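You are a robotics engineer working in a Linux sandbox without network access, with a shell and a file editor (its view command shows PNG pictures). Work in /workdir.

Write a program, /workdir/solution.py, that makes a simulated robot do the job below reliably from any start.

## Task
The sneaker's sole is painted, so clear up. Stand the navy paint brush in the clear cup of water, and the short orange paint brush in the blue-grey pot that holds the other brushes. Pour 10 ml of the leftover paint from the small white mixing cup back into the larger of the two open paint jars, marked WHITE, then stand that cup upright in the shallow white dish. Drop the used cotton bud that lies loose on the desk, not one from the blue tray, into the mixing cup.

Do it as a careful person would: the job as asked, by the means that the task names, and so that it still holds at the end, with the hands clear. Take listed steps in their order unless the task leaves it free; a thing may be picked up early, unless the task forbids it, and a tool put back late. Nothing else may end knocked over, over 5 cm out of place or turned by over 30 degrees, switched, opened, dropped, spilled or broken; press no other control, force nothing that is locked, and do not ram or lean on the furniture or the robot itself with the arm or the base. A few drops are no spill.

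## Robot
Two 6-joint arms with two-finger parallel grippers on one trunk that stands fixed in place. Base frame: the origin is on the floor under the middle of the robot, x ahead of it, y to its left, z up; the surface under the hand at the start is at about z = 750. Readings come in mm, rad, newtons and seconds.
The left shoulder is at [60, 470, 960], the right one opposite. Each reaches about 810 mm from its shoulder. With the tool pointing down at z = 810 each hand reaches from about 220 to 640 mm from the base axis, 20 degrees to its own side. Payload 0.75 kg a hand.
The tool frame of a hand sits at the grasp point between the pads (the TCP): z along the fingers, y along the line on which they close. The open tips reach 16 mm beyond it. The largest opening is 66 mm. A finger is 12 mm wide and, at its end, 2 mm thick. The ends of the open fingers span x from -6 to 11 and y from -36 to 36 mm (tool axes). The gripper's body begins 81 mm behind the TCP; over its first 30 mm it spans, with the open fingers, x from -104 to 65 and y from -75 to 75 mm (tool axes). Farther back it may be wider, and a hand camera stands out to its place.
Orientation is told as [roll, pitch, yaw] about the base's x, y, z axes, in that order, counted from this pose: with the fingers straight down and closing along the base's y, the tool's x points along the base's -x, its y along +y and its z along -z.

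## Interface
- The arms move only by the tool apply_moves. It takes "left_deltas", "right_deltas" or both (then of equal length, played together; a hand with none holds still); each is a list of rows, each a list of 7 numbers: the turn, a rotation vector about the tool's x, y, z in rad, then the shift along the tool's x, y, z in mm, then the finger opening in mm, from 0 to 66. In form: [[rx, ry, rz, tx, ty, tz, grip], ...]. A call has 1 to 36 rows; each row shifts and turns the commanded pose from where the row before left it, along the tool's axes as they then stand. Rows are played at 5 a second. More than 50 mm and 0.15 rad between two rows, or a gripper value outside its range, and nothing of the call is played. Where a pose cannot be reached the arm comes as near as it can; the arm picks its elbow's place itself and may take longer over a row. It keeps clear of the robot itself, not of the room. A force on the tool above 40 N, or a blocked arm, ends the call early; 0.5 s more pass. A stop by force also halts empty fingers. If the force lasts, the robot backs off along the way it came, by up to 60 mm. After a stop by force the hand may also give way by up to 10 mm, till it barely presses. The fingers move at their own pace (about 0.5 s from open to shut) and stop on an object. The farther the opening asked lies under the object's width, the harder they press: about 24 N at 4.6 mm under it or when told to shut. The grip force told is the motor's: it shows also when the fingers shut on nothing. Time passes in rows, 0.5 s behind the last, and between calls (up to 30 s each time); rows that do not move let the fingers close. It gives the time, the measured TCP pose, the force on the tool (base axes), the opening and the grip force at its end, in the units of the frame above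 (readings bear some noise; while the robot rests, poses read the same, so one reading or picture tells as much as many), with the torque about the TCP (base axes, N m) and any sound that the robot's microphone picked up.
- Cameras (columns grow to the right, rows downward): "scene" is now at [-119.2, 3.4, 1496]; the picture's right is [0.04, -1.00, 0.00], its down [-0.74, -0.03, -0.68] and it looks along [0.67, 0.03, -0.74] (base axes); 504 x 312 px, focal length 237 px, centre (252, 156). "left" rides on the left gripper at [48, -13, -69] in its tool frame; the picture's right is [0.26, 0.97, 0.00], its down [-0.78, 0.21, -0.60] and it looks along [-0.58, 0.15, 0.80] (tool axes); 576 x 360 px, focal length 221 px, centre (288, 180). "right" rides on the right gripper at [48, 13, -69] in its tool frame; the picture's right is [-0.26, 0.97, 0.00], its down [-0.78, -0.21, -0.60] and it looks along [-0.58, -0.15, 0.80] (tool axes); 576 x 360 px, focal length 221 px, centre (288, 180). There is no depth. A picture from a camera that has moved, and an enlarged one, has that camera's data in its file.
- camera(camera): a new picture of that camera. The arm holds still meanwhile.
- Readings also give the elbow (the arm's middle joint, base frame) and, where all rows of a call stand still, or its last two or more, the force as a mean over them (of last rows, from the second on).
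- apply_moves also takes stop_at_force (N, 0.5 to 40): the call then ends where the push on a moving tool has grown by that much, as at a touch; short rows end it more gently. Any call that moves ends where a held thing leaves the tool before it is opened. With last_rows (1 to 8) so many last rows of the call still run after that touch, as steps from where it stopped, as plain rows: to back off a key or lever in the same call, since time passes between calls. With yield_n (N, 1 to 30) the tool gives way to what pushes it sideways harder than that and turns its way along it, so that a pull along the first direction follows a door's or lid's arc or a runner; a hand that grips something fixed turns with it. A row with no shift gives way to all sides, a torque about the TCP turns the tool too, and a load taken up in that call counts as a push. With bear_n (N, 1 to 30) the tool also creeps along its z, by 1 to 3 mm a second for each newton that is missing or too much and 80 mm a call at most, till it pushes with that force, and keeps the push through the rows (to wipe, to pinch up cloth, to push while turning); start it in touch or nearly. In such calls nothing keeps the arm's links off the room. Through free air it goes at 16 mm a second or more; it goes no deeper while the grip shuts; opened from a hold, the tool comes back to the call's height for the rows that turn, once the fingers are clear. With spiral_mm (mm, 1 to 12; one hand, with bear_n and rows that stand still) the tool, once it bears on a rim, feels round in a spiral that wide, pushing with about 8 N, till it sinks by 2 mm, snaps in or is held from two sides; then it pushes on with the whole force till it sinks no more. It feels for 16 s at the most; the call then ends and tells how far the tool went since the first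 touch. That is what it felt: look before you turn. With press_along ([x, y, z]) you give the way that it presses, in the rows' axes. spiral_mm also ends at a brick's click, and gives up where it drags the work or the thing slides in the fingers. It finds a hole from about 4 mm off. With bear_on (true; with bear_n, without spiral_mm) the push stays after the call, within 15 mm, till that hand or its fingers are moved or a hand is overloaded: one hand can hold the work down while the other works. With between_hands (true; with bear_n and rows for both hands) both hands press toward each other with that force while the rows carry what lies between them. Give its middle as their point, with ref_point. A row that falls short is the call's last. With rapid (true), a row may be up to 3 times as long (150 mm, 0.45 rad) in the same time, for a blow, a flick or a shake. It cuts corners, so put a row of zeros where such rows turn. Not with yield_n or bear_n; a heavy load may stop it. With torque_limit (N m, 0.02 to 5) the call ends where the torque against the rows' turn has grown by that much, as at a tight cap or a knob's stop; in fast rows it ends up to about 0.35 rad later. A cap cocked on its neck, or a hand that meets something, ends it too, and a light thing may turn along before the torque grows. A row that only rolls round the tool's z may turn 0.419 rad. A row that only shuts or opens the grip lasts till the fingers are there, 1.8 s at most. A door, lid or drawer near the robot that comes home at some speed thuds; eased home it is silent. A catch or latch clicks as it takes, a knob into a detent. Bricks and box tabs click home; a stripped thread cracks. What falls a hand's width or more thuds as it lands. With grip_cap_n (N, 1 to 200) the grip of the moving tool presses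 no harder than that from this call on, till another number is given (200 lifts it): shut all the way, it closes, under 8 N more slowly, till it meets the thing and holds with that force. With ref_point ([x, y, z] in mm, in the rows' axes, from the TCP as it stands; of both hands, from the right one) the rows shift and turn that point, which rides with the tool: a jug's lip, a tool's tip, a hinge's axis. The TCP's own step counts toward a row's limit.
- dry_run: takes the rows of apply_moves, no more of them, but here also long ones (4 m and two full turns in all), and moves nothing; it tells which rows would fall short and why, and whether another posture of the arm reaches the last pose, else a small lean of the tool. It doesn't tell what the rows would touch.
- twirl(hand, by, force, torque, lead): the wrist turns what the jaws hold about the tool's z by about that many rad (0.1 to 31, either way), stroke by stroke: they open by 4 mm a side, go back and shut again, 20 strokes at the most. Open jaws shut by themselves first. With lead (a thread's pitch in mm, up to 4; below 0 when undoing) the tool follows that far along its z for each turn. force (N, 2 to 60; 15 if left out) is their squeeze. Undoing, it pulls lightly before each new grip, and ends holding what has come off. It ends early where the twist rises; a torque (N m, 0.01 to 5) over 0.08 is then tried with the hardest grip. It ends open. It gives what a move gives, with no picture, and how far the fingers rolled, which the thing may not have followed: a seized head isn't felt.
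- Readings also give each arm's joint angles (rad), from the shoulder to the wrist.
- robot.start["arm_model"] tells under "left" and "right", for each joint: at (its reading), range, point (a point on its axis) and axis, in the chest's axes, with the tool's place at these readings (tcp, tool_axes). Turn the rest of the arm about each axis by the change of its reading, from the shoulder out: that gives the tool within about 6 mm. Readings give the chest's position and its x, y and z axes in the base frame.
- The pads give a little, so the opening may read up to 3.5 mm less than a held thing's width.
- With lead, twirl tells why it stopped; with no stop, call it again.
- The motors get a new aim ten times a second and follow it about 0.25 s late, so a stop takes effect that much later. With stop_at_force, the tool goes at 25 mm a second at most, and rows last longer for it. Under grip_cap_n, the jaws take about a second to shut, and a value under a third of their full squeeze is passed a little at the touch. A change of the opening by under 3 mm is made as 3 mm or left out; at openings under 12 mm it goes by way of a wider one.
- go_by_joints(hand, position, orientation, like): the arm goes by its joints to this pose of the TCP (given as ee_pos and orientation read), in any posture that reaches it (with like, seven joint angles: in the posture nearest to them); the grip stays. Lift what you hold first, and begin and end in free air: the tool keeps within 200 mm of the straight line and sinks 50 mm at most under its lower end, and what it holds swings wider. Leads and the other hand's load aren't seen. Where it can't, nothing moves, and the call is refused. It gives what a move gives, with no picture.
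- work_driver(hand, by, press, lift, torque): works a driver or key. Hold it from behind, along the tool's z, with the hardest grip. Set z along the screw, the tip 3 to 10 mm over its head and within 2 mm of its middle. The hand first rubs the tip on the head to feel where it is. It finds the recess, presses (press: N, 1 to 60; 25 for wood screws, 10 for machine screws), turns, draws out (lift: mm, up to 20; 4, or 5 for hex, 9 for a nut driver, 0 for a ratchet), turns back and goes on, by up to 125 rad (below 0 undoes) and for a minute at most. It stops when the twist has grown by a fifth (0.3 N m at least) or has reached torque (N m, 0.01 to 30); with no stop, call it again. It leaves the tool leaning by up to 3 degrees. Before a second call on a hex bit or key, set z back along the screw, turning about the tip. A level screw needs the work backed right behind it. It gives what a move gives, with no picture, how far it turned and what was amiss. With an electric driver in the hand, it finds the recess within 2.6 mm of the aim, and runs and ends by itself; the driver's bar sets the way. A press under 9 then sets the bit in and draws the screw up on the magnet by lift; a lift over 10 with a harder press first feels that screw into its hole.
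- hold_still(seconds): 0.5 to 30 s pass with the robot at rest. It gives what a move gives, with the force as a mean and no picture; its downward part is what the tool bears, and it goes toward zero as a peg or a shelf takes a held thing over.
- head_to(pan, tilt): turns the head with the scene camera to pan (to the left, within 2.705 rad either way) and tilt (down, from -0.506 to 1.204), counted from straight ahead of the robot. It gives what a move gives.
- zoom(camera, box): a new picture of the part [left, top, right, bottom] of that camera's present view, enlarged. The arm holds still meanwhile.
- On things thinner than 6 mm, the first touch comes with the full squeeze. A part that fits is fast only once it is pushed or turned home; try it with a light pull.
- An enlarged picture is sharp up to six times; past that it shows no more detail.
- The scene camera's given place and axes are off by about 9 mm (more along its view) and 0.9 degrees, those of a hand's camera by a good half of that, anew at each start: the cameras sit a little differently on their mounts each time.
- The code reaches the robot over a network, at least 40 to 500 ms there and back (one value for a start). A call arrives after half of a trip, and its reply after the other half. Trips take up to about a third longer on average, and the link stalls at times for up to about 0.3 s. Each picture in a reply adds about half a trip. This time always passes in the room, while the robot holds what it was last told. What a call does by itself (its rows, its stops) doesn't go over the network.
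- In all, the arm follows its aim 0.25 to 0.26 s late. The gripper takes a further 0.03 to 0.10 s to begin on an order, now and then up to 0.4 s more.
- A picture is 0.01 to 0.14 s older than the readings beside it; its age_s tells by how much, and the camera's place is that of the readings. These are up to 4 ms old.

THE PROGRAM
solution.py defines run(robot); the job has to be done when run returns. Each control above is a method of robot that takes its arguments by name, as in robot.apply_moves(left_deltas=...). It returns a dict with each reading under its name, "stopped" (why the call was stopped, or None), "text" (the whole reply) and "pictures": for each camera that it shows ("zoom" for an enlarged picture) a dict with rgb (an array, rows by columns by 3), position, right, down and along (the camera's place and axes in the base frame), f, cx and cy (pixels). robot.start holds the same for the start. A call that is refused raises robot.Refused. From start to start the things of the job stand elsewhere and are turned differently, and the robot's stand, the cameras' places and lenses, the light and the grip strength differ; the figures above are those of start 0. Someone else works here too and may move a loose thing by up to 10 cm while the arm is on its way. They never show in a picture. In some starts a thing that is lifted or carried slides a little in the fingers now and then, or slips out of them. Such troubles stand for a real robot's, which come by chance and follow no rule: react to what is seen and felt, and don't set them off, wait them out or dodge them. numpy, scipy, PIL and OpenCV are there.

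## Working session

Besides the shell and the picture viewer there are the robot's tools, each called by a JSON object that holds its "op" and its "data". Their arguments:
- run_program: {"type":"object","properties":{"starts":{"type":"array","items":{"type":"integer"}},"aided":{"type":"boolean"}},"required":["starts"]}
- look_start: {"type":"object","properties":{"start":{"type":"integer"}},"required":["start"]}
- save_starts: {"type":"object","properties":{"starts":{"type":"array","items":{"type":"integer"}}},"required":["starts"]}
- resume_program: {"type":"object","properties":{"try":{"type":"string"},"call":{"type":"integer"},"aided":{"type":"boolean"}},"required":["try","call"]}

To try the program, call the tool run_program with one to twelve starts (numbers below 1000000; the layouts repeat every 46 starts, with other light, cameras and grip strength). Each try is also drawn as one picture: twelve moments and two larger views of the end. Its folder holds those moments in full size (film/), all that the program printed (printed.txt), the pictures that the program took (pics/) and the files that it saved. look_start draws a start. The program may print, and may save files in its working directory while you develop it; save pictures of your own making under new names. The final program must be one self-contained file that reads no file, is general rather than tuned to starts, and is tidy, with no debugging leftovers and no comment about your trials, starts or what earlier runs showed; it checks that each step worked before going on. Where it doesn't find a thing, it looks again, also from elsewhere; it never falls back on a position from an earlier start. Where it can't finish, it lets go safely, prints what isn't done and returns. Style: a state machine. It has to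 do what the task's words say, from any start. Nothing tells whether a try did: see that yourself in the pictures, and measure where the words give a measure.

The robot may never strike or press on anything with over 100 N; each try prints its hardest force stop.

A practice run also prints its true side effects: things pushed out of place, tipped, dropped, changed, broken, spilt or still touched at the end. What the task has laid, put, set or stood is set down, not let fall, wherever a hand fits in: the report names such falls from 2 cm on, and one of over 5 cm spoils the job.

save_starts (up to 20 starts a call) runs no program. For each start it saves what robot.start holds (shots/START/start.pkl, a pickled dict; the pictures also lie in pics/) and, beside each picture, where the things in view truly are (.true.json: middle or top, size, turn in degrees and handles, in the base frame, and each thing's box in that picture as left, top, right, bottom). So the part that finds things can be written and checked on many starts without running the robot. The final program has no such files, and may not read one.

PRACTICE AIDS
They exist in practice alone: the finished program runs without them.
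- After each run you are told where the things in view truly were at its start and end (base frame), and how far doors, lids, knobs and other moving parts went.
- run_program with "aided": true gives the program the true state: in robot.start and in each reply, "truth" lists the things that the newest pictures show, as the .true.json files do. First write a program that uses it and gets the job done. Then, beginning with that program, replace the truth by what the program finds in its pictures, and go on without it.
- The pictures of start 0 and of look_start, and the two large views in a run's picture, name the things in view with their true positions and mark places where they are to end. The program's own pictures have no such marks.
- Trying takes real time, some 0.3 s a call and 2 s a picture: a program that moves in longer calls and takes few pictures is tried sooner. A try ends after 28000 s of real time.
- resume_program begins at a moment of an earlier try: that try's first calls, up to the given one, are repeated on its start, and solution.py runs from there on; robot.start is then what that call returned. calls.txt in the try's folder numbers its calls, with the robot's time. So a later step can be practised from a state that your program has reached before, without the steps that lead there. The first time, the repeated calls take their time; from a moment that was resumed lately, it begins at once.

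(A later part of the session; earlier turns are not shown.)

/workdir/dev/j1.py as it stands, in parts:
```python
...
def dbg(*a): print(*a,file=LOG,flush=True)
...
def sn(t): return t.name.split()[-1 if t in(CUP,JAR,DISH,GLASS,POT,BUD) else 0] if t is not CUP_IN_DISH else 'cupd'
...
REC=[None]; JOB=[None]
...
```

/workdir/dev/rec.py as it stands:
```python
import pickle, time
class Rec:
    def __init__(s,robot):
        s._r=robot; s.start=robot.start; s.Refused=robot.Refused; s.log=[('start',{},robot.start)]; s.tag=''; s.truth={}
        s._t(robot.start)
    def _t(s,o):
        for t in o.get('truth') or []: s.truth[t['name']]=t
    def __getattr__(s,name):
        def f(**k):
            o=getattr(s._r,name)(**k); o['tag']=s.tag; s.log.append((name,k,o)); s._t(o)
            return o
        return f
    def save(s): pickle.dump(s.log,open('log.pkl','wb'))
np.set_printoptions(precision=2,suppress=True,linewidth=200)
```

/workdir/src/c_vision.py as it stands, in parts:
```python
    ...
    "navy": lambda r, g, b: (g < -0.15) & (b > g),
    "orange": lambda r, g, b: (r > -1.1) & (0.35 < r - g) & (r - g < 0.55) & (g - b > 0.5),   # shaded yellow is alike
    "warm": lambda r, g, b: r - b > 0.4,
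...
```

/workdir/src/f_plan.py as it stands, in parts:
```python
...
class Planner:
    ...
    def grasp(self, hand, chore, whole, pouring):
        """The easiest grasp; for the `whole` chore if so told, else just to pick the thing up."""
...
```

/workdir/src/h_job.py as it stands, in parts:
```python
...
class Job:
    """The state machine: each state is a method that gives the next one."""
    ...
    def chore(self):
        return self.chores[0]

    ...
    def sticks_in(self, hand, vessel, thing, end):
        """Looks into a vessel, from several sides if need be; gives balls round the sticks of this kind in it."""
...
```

{"op": "run_program", "data": {"starts": [278,143,191,239,285]}}

```text
start 278: the program ran to its end; ended at 522 s after 347 calls; force stops 0; side effects: none; picture: runs/051_start278/film.png
truly, at the start (base frame, mm): navy paint brush middle [303.0, -379.0, 753.0], turned -15.0 degrees; rinsing cup middle [457.0, -94.0, 793.0], turned 133.0 degrees; short orange paint brush middle [324.0, -217.0, 753.0], turned -22.0 degrees; brush pot middle [505.0, -275.0, 800.0], turned 180.0 degrees; mixing cup middle [335.0, 107.0, 773.0], turned 68.0 degrees; white paint jar middle [318.0, 179.0, 771.0], turned -171.0 degrees; white paint dish middle [328.0, 353.0, 764.0], turned -180.0 degrees; cotton bud middle [561.0, 17.0, 752.0], turned -10.0 degrees; yellow jar cap middle [484.0, 296.0, 789.0], turned -90.0 degrees; yellow paint jar middle [484.0, 296.0, 771.0], turned -90.0 degrees; red paint brush middle [485.0, -282.0, 838.0], turned 179.0 degrees; yellow paint brush middle [484.0, -269.0, 837.0], turned -178.0 degrees; folded cleaning cloth middle [555.0, 160.0, 753.0], its own corners [[617.0, 230.0, 751.0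], [610.0, 230.0, 753.0], [611.0, 226.0, 754.0], [615.0, 223.0, 756.0]], 27% lying open; red jar cap middle [547.0, 316.0, 789.0], turned -90.0 degrees; black jar cap middle [486.0, 372.0, 789.0], turned -90.0 degrees; wax dauber middle [492.0, -192.0, 785.0], turned 180.0 degrees
truly, at the end (base frame, mm): rinsing cup middle [457.0, -94.0, 793.0], turned 133.0 degrees; short orange paint brush middle [522.0, -273.0, 822.0], turned 63.0 degrees; brush pot middle [505.0, -275.0, 800.0], turned 180.0 degrees; mixing cup middle [328.0, 352.0, 780.0], turned 53.0 degrees; white paint jar middle [318.0, 179.0, 771.0], turned -171.0 degrees; white paint dish middle [328.0, 353.0, 764.0], turned -180.0 degrees; cotton bud middle [329.0, 341.0, 793.0], turned 91.0 degrees; black jar cap middle [486.0, 372.0, 789.0], turned -90.0 degrees; black paint jar middle [486.0, 372.0, 771.0], turned -90.0 degrees; yellow jar cap middle [484.0, 296.0, 789.0], turned -90.0 degrees; sponge middle [520.0, 580.0, 766.0]; yellow paint jar middle [484.0, 296.0, 771.0], turned -90.0 degrees; red jar cap middle [547.0, 316.0, 789.0], turned -90.0 degrees; kitchen scale tare button middle [504.0, -655.0, 769.0], slid to -0.0 (shut 0.0, open 2.0); small spray bottle middle [530.0, 720.0, 862.0], turned -150.0 degrees; red paint jar middle [547.0, 316.0, 771.0], turned -90.0 degrees
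truly, parts that move: middle desk drawer slides from 0 (shut) to 220 (open) mm: 0 at the start, 0 to 0 on the way, 0 at the end; kitchen scale tare button slides from 0 (shut) to 2 (open) mm: -0 at the start, -0 to -0 on the way, -0 at the end
by its level the jar has got 10.0 ml
trouble: the cotton bud does not show where it was expected

start 143: the program ran to its end; ended at 528 s after 333 calls; force stops 0; side effects: none; picture: runs/051_start143/film.png
truly, at the start (base frame, mm): navy paint brush middle [371.0, -282.0, 753.0], turned -1.0 degrees; rinsing cup middle [488.0, -12.0, 793.0], turned 92.0 degrees; short orange paint brush middle [372.0, -69.0, 753.0], turned 85.0 degrees; brush pot middle [505.0, -225.0, 800.0], turned 180.0 degrees; mixing cup middle [252.0, 189.0, 773.0], turned -177.0 degrees; white paint jar middle [454.0, 267.0, 771.0], turned -124.0 degrees; white paint dish middle [360.0, 398.0, 764.0], turned 71.0 degrees; cotton bud middle [466.0, 126.0, 752.0], turned -107.0 degrees; red paint brush middle [485.0, -232.0, 838.0], turned 179.0 degrees; yellow paint brush middle [484.0, -219.0, 837.0], turned -178.0 degrees; wax dauber middle [492.0, -142.0, 785.0], turned 180.0 degrees; yellow jar cap middle [484.0, 346.0, 789.0], turned -90.0 degrees; yellow paint jar middle [484.0, 346.0, 771.0], turned -90.0 degrees; black jar cap middle [486.0, 422.0, 789.0], turned -90.0 degrees; red jar cap middle [547.0, 366.0, 789.0], turned -90.0 degrees; open wax tin middle [590.0, -195.0, 760.0], turned 180.0 degrees
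truly, at the end (base frame, mm): navy paint brush middle [517.0, -23.0, 842.0], turned 160.0 degrees; rinsing cup middle [488.0, -12.0, 793.0], turned 92.0 degrees; brush pot middle [505.0, -225.0, 800.0], turned 180.0 degrees; mixing cup middle [359.0, 397.0, 780.0], turned 14.0 degrees; white paint jar middle [454.0, 267.0, 771.0], turned -124.0 degrees; white paint dish middle [360.0, 398.0, 764.0], turned 71.0 degrees; cotton bud middle [353.0, 412.0, 796.0], turned -75.0 degrees; black jar cap middle [486.0, 422.0, 789.0], turned -90.0 degrees; yellow jar cap middle [484.0, 346.0, 789.0], turned -90.0 degrees; black paint jar middle [486.0, 422.0, 771.0], turned -90.0 degrees; yellow paint jar middle [484.0, 346.0, 771.0], turned -90.0 degrees; kitchen scale tare button middle [504.0, -605.0, 769.0], slid to -0.0 (shut 0.0, open 2.0); red jar cap middle [547.0, 366.0, 789.0], turned -90.0 degrees; red paint jar middle [547.0, 366.0, 771.0], turned -90.0 degrees; sponge middle [520.0, 630.0, 766.0]; green jar cap middle [610.0, 378.0, 789.0], turned -90.0 degrees
truly, parts that move: kitchen scale tare button slides from 0 (shut) to 2 (open) mm: -0 at the start, -0 to -0 on the way, -0 at the end; middle desk drawer slides from 0 (shut) to 220 (open) mm: 0 at the start, 0 to 0 on the way, 0 at the end
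trouble: the right arm was stopped: stopped in row 9 (right hand): the held thing left the tool; the commanded pose is now the measured one
trouble: the navy brush is not in the hand
by its level the jar has got 9.7 ml

start 191: the program ran to its end; ended at 566 s after 355 calls; force stops 0; side effects: none; picture: runs/051_start191/film.png
truly, at the start (base frame, mm): navy paint brush middle [269.0, -318.0, 753.0], turned -39.0 degrees; rinsing cup middle [452.0, -55.0, 793.0], turned 169.0 degrees; short orange paint brush middle [233.0, -121.0, 753.0], turned 94.0 degrees; brush pot middle [455.0, -275.0, 800.0], turned 180.0 degrees; mixing cup middle [356.0, -63.0, 773.0], turned -168.0 degrees; white paint jar middle [268.0, 81.0, 771.0], turned 139.0 degrees; white paint dish middle [341.0, 289.0, 764.0], turned 126.0 degrees; cotton bud middle [408.0, 58.0, 752.0], turned 131.0 degrees; red paint brush middle [435.0, -282.0, 838.0], turned 179.0 degrees; yellow paint brush middle [434.0, -269.0, 837.0], turned -178.0 degrees; wax dauber middle [442.0, -192.0, 785.0], turned 180.0 degrees; yellow jar cap middle [434.0, 296.0, 789.0], turned -90.0 degrees; yellow paint jar middle [434.0, 296.0, 771.0], turned -90.0 degrees; folded cleaning cloth middle [505.0, 160.0, 753.0], its own corners [[567.0, 230.0, 751.0], [560.0, 230.0, 753.0], [561.0, 226.0, 754.0], [565.0, 223.0, 756.0]], 27% lying open; red jar cap middle [497.0, 316.0, 789.0], turned -90.0 degrees; black jar cap middle [436.0, 372.0, 789.0], turned -90.0 degrees
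truly, at the end (base frame, mm): navy paint brush middle [481.0, -66.0, 842.0], turned 156.0 degrees; rinsing cup middle [452.0, -55.0, 793.0], turned 169.0 degrees; short orange paint brush middle [470.0, -271.0, 821.0], turned 65.0 degrees; brush pot middle [455.0, -275.0, 800.0], turned 180.0 degrees; mixing cup middle [345.0, 290.0, 780.0], turned 115.0 degrees; white paint jar middle [268.0, 81.0, 771.0], turned 139.0 degrees; white paint dish middle [341.0, 289.0, 764.0], turned 126.0 degrees; cotton bud middle [340.0, 298.0, 792.0], turned 104.0 degrees; red paint brush middle [434.0, -279.0, 837.0], turned 179.0 degrees; black jar cap middle [436.0, 372.0, 789.0], turned -90.0 degrees; yellow paint brush middle [434.0, -269.0, 837.0], turned -178.0 degrees; black paint jar middle [436.0, 372.0, 771.0], turned -90.0 degrees; yellow jar cap middle [434.0, 296.0, 789.0], turned -90.0 degrees; sponge middle [470.0, 580.0, 766.0]; yellow paint jar middle [434.0, 296.0, 771.0], turned -90.0 degrees; red jar cap middle [497.0, 316.0, 789.0], turned -90.0 degrees
trouble: the right hand does not meet the desk
by its level the jar has got 10.4 ml

start 239: the program ran to its end; ended at 580 s after 337 calls; force stops 0; side effects: none; picture: runs/051_start239/film.png
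truly, at the start (base frame, mm): navy paint brush middle [282.0, -379.0, 753.0], turned 40.0 degrees; rinsing cup middle [446.0, -163.0, 793.0], turned 180.0 degrees; short orange paint brush middle [242.0, -5.0, 753.0], turned 0.0 degrees; brush pot middle [455.0, -325.0, 800.0], turned 180.0 degrees; mixing cup middle [250.0, -107.0, 773.0], turned 168.0 degrees; white paint jar middle [401.0, 167.0, 771.0], turned 108.0 degrees; white paint dish middle [241.0, 124.0, 764.0], turned 115.0 degrees; cotton bud middle [459.0, -72.0, 752.0], turned 145.0 degrees; red paint brush middle [435.0, -332.0, 838.0], turned 179.0 degrees; yellow paint brush middle [434.0, -319.0, 837.0], turned -178.0 degrees; wax dauber middle [442.0, -242.0, 785.0], turned -180.0 degrees; yellow jar cap middle [434.0, 246.0, 789.0], turned -90.0 degrees; folded cleaning cloth middle [505.0, 110.0, 753.0], its own corners [[567.0, 180.0, 751.0], [560.0, 181.0, 753.0], [561.0, 177.0, 754.0], [565.0, 173.0, 756.0]], 27% lying open; yellow paint jar middle [434.0, 246.0, 771.0], turned -90.0 degrees; open wax tin middle [540.0, -295.0, 760.0], turned 180.0 degrees; red jar cap middle [497.0, 266.0, 789.0], turned -90.0 degrees
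truly, at the end (base frame, mm): navy paint brush middle [473.0, -179.0, 842.0], turned 149.0 degrees; rinsing cup middle [446.0, -163.0, 793.0], turned 180.0 degrees; brush pot middle [455.0, -325.0, 800.0], turned 180.0 degrees; mixing cup middle [239.0, 125.0, 780.0], turned 155.0 degrees; white paint jar middle [401.0, 167.0, 771.0], turned 108.0 degrees; white paint dish middle [241.0, 124.0, 764.0], turned 115.0 degrees; cotton bud middle [235.0, 144.0, 800.0], turned 93.0 degrees; yellow paint brush middle [434.0, -319.0, 837.0], turned -178.0 degrees; black jar cap middle [436.0, 322.0, 789.0], turned -90.0 degrees; sponge middle [470.0, 530.0, 766.0]; small spray bottle middle [480.0, 670.0, 862.0], turned -150.0 degrees; black paint jar middle [436.0, 322.0, 771.0], turned -90.0 degrees; yellow jar cap middle [434.0, 246.0, 789.0], turned -90.0 degrees; red jar cap middle [497.0, 266.0, 789.0], turned -90.0 degrees; yellow paint jar middle [434.0, 246.0, 771.0], turned -90.0 degrees; wax dauber middle [442.0, -242.0, 785.0], turned -180.0 degrees
truly, parts that move: small spray bottle trigger turns from 0 (shut) to 20 (open) degrees: -0 at the start, -0 to -0 on the way, -0 at the end
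trouble: the navy brush is not in the hand
by its level the jar has got 9.4 ml

start 285: the program ran to its end; ended at 497 s after 297 calls; force stops 0; side effects: none; picture: runs/051_start285/film.png
truly, at the start (base frame, mm): navy paint brush middle [282.0, -379.0, 753.0], turned 40.0 degrees; rinsing cup middle [446.0, -163.0, 793.0], turned 180.0 degrees; short orange paint brush middle [242.0, -5.0, 753.0], turned 0.0 degrees; brush pot middle [455.0, -325.0, 800.0], turned 180.0 degrees; mixing cup middle [250.0, -107.0, 773.0], turned 168.0 degrees; white paint jar middle [401.0, 167.0, 771.0], turned 108.0 degrees; white paint dish middle [241.0, 124.0, 764.0], turned 115.0 degrees; cotton bud middle [459.0, -72.0, 752.0], turned 145.0 degrees; red paint brush middle [434.0, -332.0, 838.0], turned 179.0 degrees; yellow paint brush middle [434.0, -319.0, 837.0], turned -178.0 degrees; wax dauber middle [442.0, -242.0, 785.0], turned 180.0 degrees; folded cleaning cloth middle [505.0, 110.0, 753.0], its own corners [[567.0, 180.0, 751.0], [560.0, 180.0, 753.0], [561.0, 176.0, 754.0], [565.0, 173.0, 756.0]], 27% lying open; yellow jar cap middle [434.0, 246.0, 789.0], turned -90.0 degrees; yellow paint jar middle [434.0, 246.0, 771.0], turned -90.0 degrees; red jar cap middle [497.0, 266.0, 789.0], turned -90.0 degrees; open wax tin middle [540.0, -295.0, 760.0], turned 180.0 degrees
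truly, at the end (base frame, mm): navy paint brush middle [463.0, -189.0, 842.0], turned 122.0 degrees; rinsing cup middle [446.0, -163.0, 793.0], turned 180.0 degrees; short orange paint brush middle [471.0, -320.0, 822.0], turned 73.0 degrees; brush pot middle [455.0, -325.0, 800.0], turned 180.0 degrees; mixing cup middle [241.0, 118.0, 780.0], turned 148.0 degrees; white paint jar middle [401.0, 167.0, 771.0], turned 108.0 degrees; white paint dish middle [241.0, 122.0, 764.0], turned 114.0 degrees; cotton bud middle [240.0, 127.0, 792.0], turned 94.0 degrees; black jar cap middle [436.0, 322.0, 789.0], turned -90.0 degrees; sponge middle [470.0, 530.0, 766.0]; small spray bottle middle [480.0, 670.0, 862.0], turned -150.0 degrees; black paint jar middle [436.0, 322.0, 771.0], turned -90.0 degrees; yellow jar cap middle [434.0, 246.0, 789.0], turned -90.0 degrees; red jar cap middle [497.0, 266.0, 789.0], turned -90.0 degrees; yellow paint jar middle [434.0, 246.0, 771.0], turned -90.0 degrees; wax dauber middle [442.0, -242.0, 785.0], turned 180.0 degrees
truly, parts that move: small spray bottle trigger turns from 0 (shut) to 20 (open) degrees: -0 at the start, -0 to -0 on the way, -0 at the end
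by its level the jar has got 10.3 ml
```

```bash
cd /workdir && for s in 278 143 191 239 285; do echo "-- $s"; grep -A12 "== verify_stick:orange" runs/051_start$s/dbg.txt | grep -E "sticks|==|!!" | head -6; done; grep -n -i -E "left the tool|stopped" runs/049_start278/calls.txt | head; cat runs/049_start278/printed.txt; sed -n 1,3p runs/049_start278/calls.txt | cut -c1-200; ./py tmp/sheet2.py 051_start278 051_start143 051_start191 051_start239 051_start285; cat tmp/sheet2.py
```

```text
-- 278
== verify_stick:orange t=270 call 183
   sticks 0.73[ 37.  34. 137.] 0.64[ 28.  39. 142.] 0.29[ 45.  25. 134.]
== look_over:cup t=278 call 187
== pick:cup t=282 call 195
== pour:cup t=300 call 205
-- 143
== verify_stick:orange t=336 call 218
   sticks 0.73[ 39.  32. 137.] 0.59[ 30.  37. 142.] 0.32[ 46.  22. 134.]
== look_over:cup t=344 call 222
== pick:cup t=349 call 230
== pour:cup t=370 call 241
-- 191
== verify_stick:orange t=369 call 236
   sticks 0.72[ 33.  38. 137.] 0.58[ 24.  41. 142.] 0.32[ 42.  29. 134.]
== look_over:cup t=377 call 240
== pick:cup t=381 call 248
== pour:cup t=408 call 265
-- 239
== verify_stick:orange t=355 call 214
   sticks 0.41[-47.  -7. 142.] 0.21[-17. -47. 138.] 0.19[ -2. -48. 142.]
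== look_over:cup t=360 call 218
== pick:cup t=364 call 226
== pour:cup t=392 call 242
-- 285
== verify_stick:orange t=283 call 178
   sticks 0.71[ 31.  39. 137.] 0.63[ 21.  42. 142.] 0.29[ 39.  33. 134.]
== look_over:cup t=291 call 182
== pick:cup t=295 call 190
== pour:cup t=316 call 200
trouble: the right arm was stopped: stopped in row 6 (right hand): the held thing left the tool; the commanded pose is now the measured one
trouble: the orange brush is not in the hand
by its level the jar has got 10.9 ml
1 1.8 s go_by_joints
2 3.8 s go_by_joints
3 4.9 s head_to
# per try: the hand's zoom at each verification (last one before a head overview), and the jar before/after
import sys,glob,json,numpy as np,cv2
from PIL import Image
rows=[]
for r in sys.argv[1:]:
    P=[(f,json.load(open(f[:-3]+'json'))) for f in sorted(glob.glob(f'runs/{r}/pics/*.png'),key=lambda f:int(f.split('/')[-1].split('_')[0])) if 'scene' not in f]
    rd=lambda f:np.array(Image.open(f).convert('RGB'))
    head=[j['position'][2]>1300 for f,j in P]
    ends=[i for i in range(len(P)-1) if not head[i] and all(head[i+1:i+7]) and len(head[i+1:i+7])==6 and 'zoom' in P[i][0]]
    def el(j):
        d=np.array([(288-j['cx'])/j['f'],(180-j['cy'])/j['f'],1])@np.array([j['right'],j['down'],j['along']]); return np.degrees(np.arcsin(-d[2]/np.linalg.norm(d)))
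    ends=ends[-4:]
    low=[P[i][0] for i in range(ends[1],ends[2]) if not head[i] and 'zoom' in P[i][0] and el(P[i][1])<56]
    F=[P[i][0] for i in ends[:2]]+([low[0],low[max(len(low)-2,0)]] if low else [P[0][0]]*2)+[P[i][0] for i in ends[2:]]
    row=np.hstack([cv2.resize(rd(f)[:,48:528],(240,180),interpolation=cv2.INTER_AREA) for f in F]); cv2.putText(row,r,(4,16),0,.55,(255,0,0),2); rows.append(row)
Image.fromarray(np.vstack(rows)).save('tmp/a.png')
```

View /workdir/tmp/a.png

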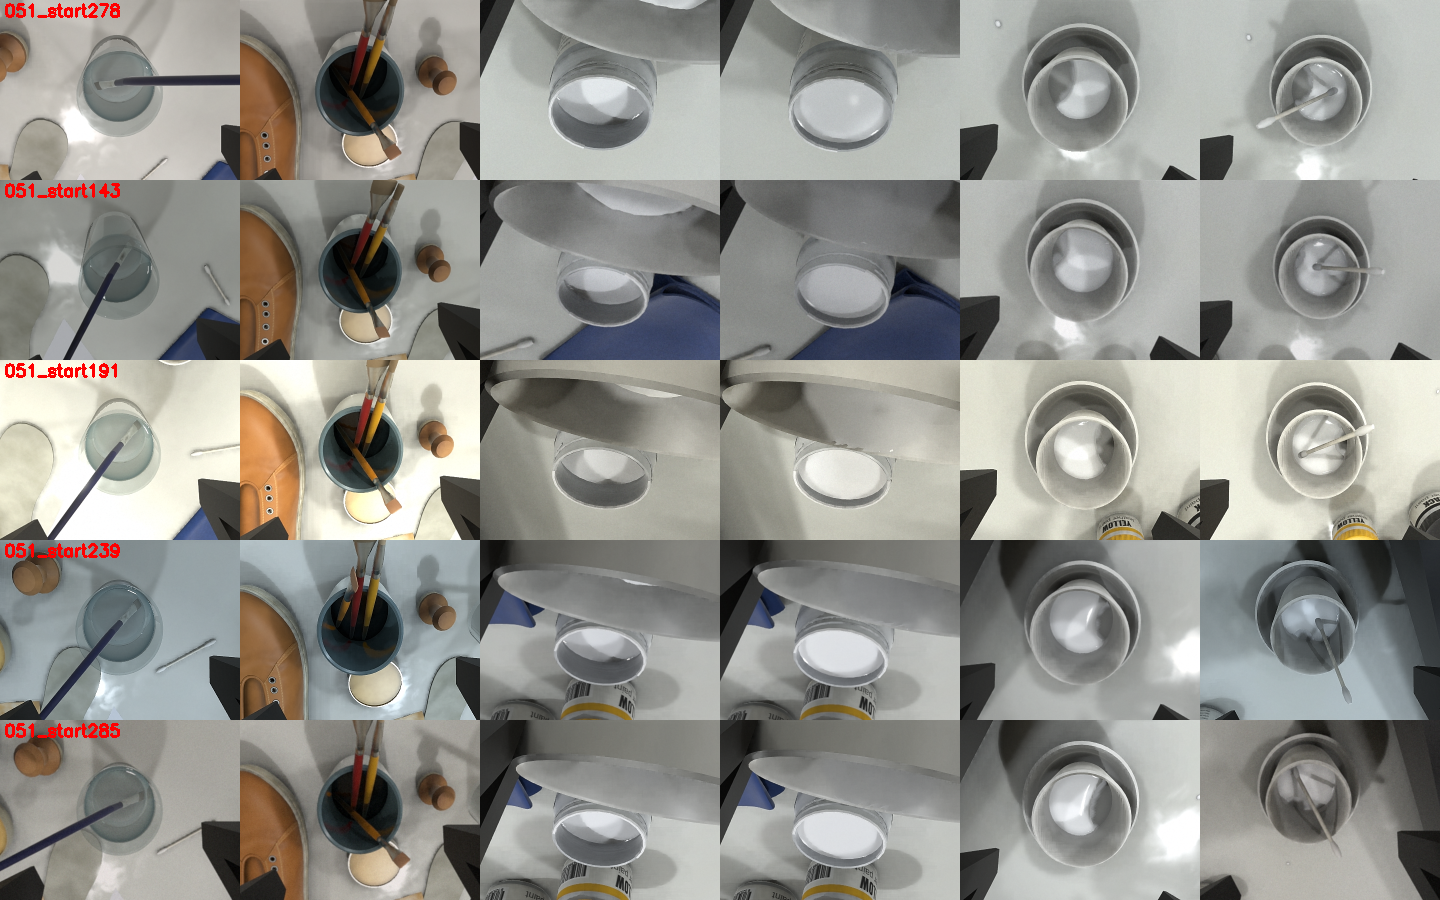

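```bash
cd /workdir && sed -i 's/   # shaded yellow is alike/   # not shaded yellow/' src/c_vision.py && awk 'length>120' src/*.py; cat > dev/k2.py <<'E'


_choose=Job.choose; ASKED=set()
def choose(self):
    o=_choose(self)
    if getattr(o,'__name__','')=='pick' and isinstance(self.chore.thing,Stick) and self.chore.thing not in ASKED:
        ASKED.add(self.chore.thing)
        def negative():
            c=self.chore; REC[0].tag='neg:'+sn(c.thing); dbg('== NEG',c.thing.name)
            try: f=self.sticks_in(self.grasp.hand,c.vessel,c.thing,self.grasp.end)
            finally: REC[0].tag=''
            print('empty check',c.thing.name,'FALSE PASS' if len(f) else 'ok'); return self.choose
        return negative
    return o
Job.choose=choose
E
./mk dev/rec.py dev/j1.py dev/k2.py; grep -B6 -A8 '!!' runs/051_start143/dbg.txt | cut -c1-170 | head -40; grep -B12 -A3 '!!' runs/051_start191/dbg.txt | cut -c1-170
```

```text
   buds 0.91[462. 131.]
   grasp right  tilt 30 bank 0 skew 15 1
== pick:navy t=163 call 111
   look r 2mm *navy 1.00/0.8 +0 [ 0.5 -0.1]
   touch -1.7
   shut: width 4.6 force [-2.  -1.9  5.1] toe z -1.5
   !! Trouble('the right arm was stopped: stopped in row 9 (right hand): the held thing left the tool; the commanded pose is now the measured one')
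== recover:navy t=195 call 128
   hold1 0.76 [-0.2 -0.7  0.8] [13.   2.8 30.3] width 0.0 
   !! Trouble('the navy brush is not in the hand')
== recover:navy t=198 call 131
== look_over:navy t=198 call 131
   pot [ 504 -222] water [486  -9] orange [370 -67] cup [248 191] jar [449 270] dish [354 400] navy [ 359 -285]
   grasp right  tilt -10 bank 0 skew 15 1
== pick:navy t=203 call 139
   look r 0mm *navy 0.99/0.8 +0 [ 0.1 -0.1]
   touch -1.5
   shut: width 4.9 force [4.2 2.5 1.4] toe z -1.2
   look r 2mm *water 0.98/1.0 +1 [-0.5 -0.4]
   look r 1mm *water 0.97/1.0 dish 0.54/1.0 +1 [0.5 0.3]
== inspect_pot:navy t=145 call 101
   look r 1mm *pot 0.94/1.0 +2 [-0.2  0.2]
   sticks 0.79[-72.   3. 169.] 0.76[-72.  -9. 169.] 0.64[-61.  -2. 184.]
== search:navy t=152 call 105 cotton bud
   buds 0.86[402.  60.] 0.66[494. -24.] 0.59[659. 493.] 0.56[480. -60.]
   look l 1mm  +1 
   buds 0.91[406.  55.]
   grasp right  tilt 10 bank 0 skew 15 1
== pick:navy t=165 call 111
   look r 3mm *navy 1.00/0.8 +0 [2.2 0.1]
   !! Trouble('the right hand does not meet the desk')
== recover:navy t=188 call 126
== look_over:navy t=191 call 127
   pot [ 451 -278] water [450 -57] navy [ 266 -320] orange [ 231 -123] cup [354 -65] jar [266  80] dish [340 287]
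```

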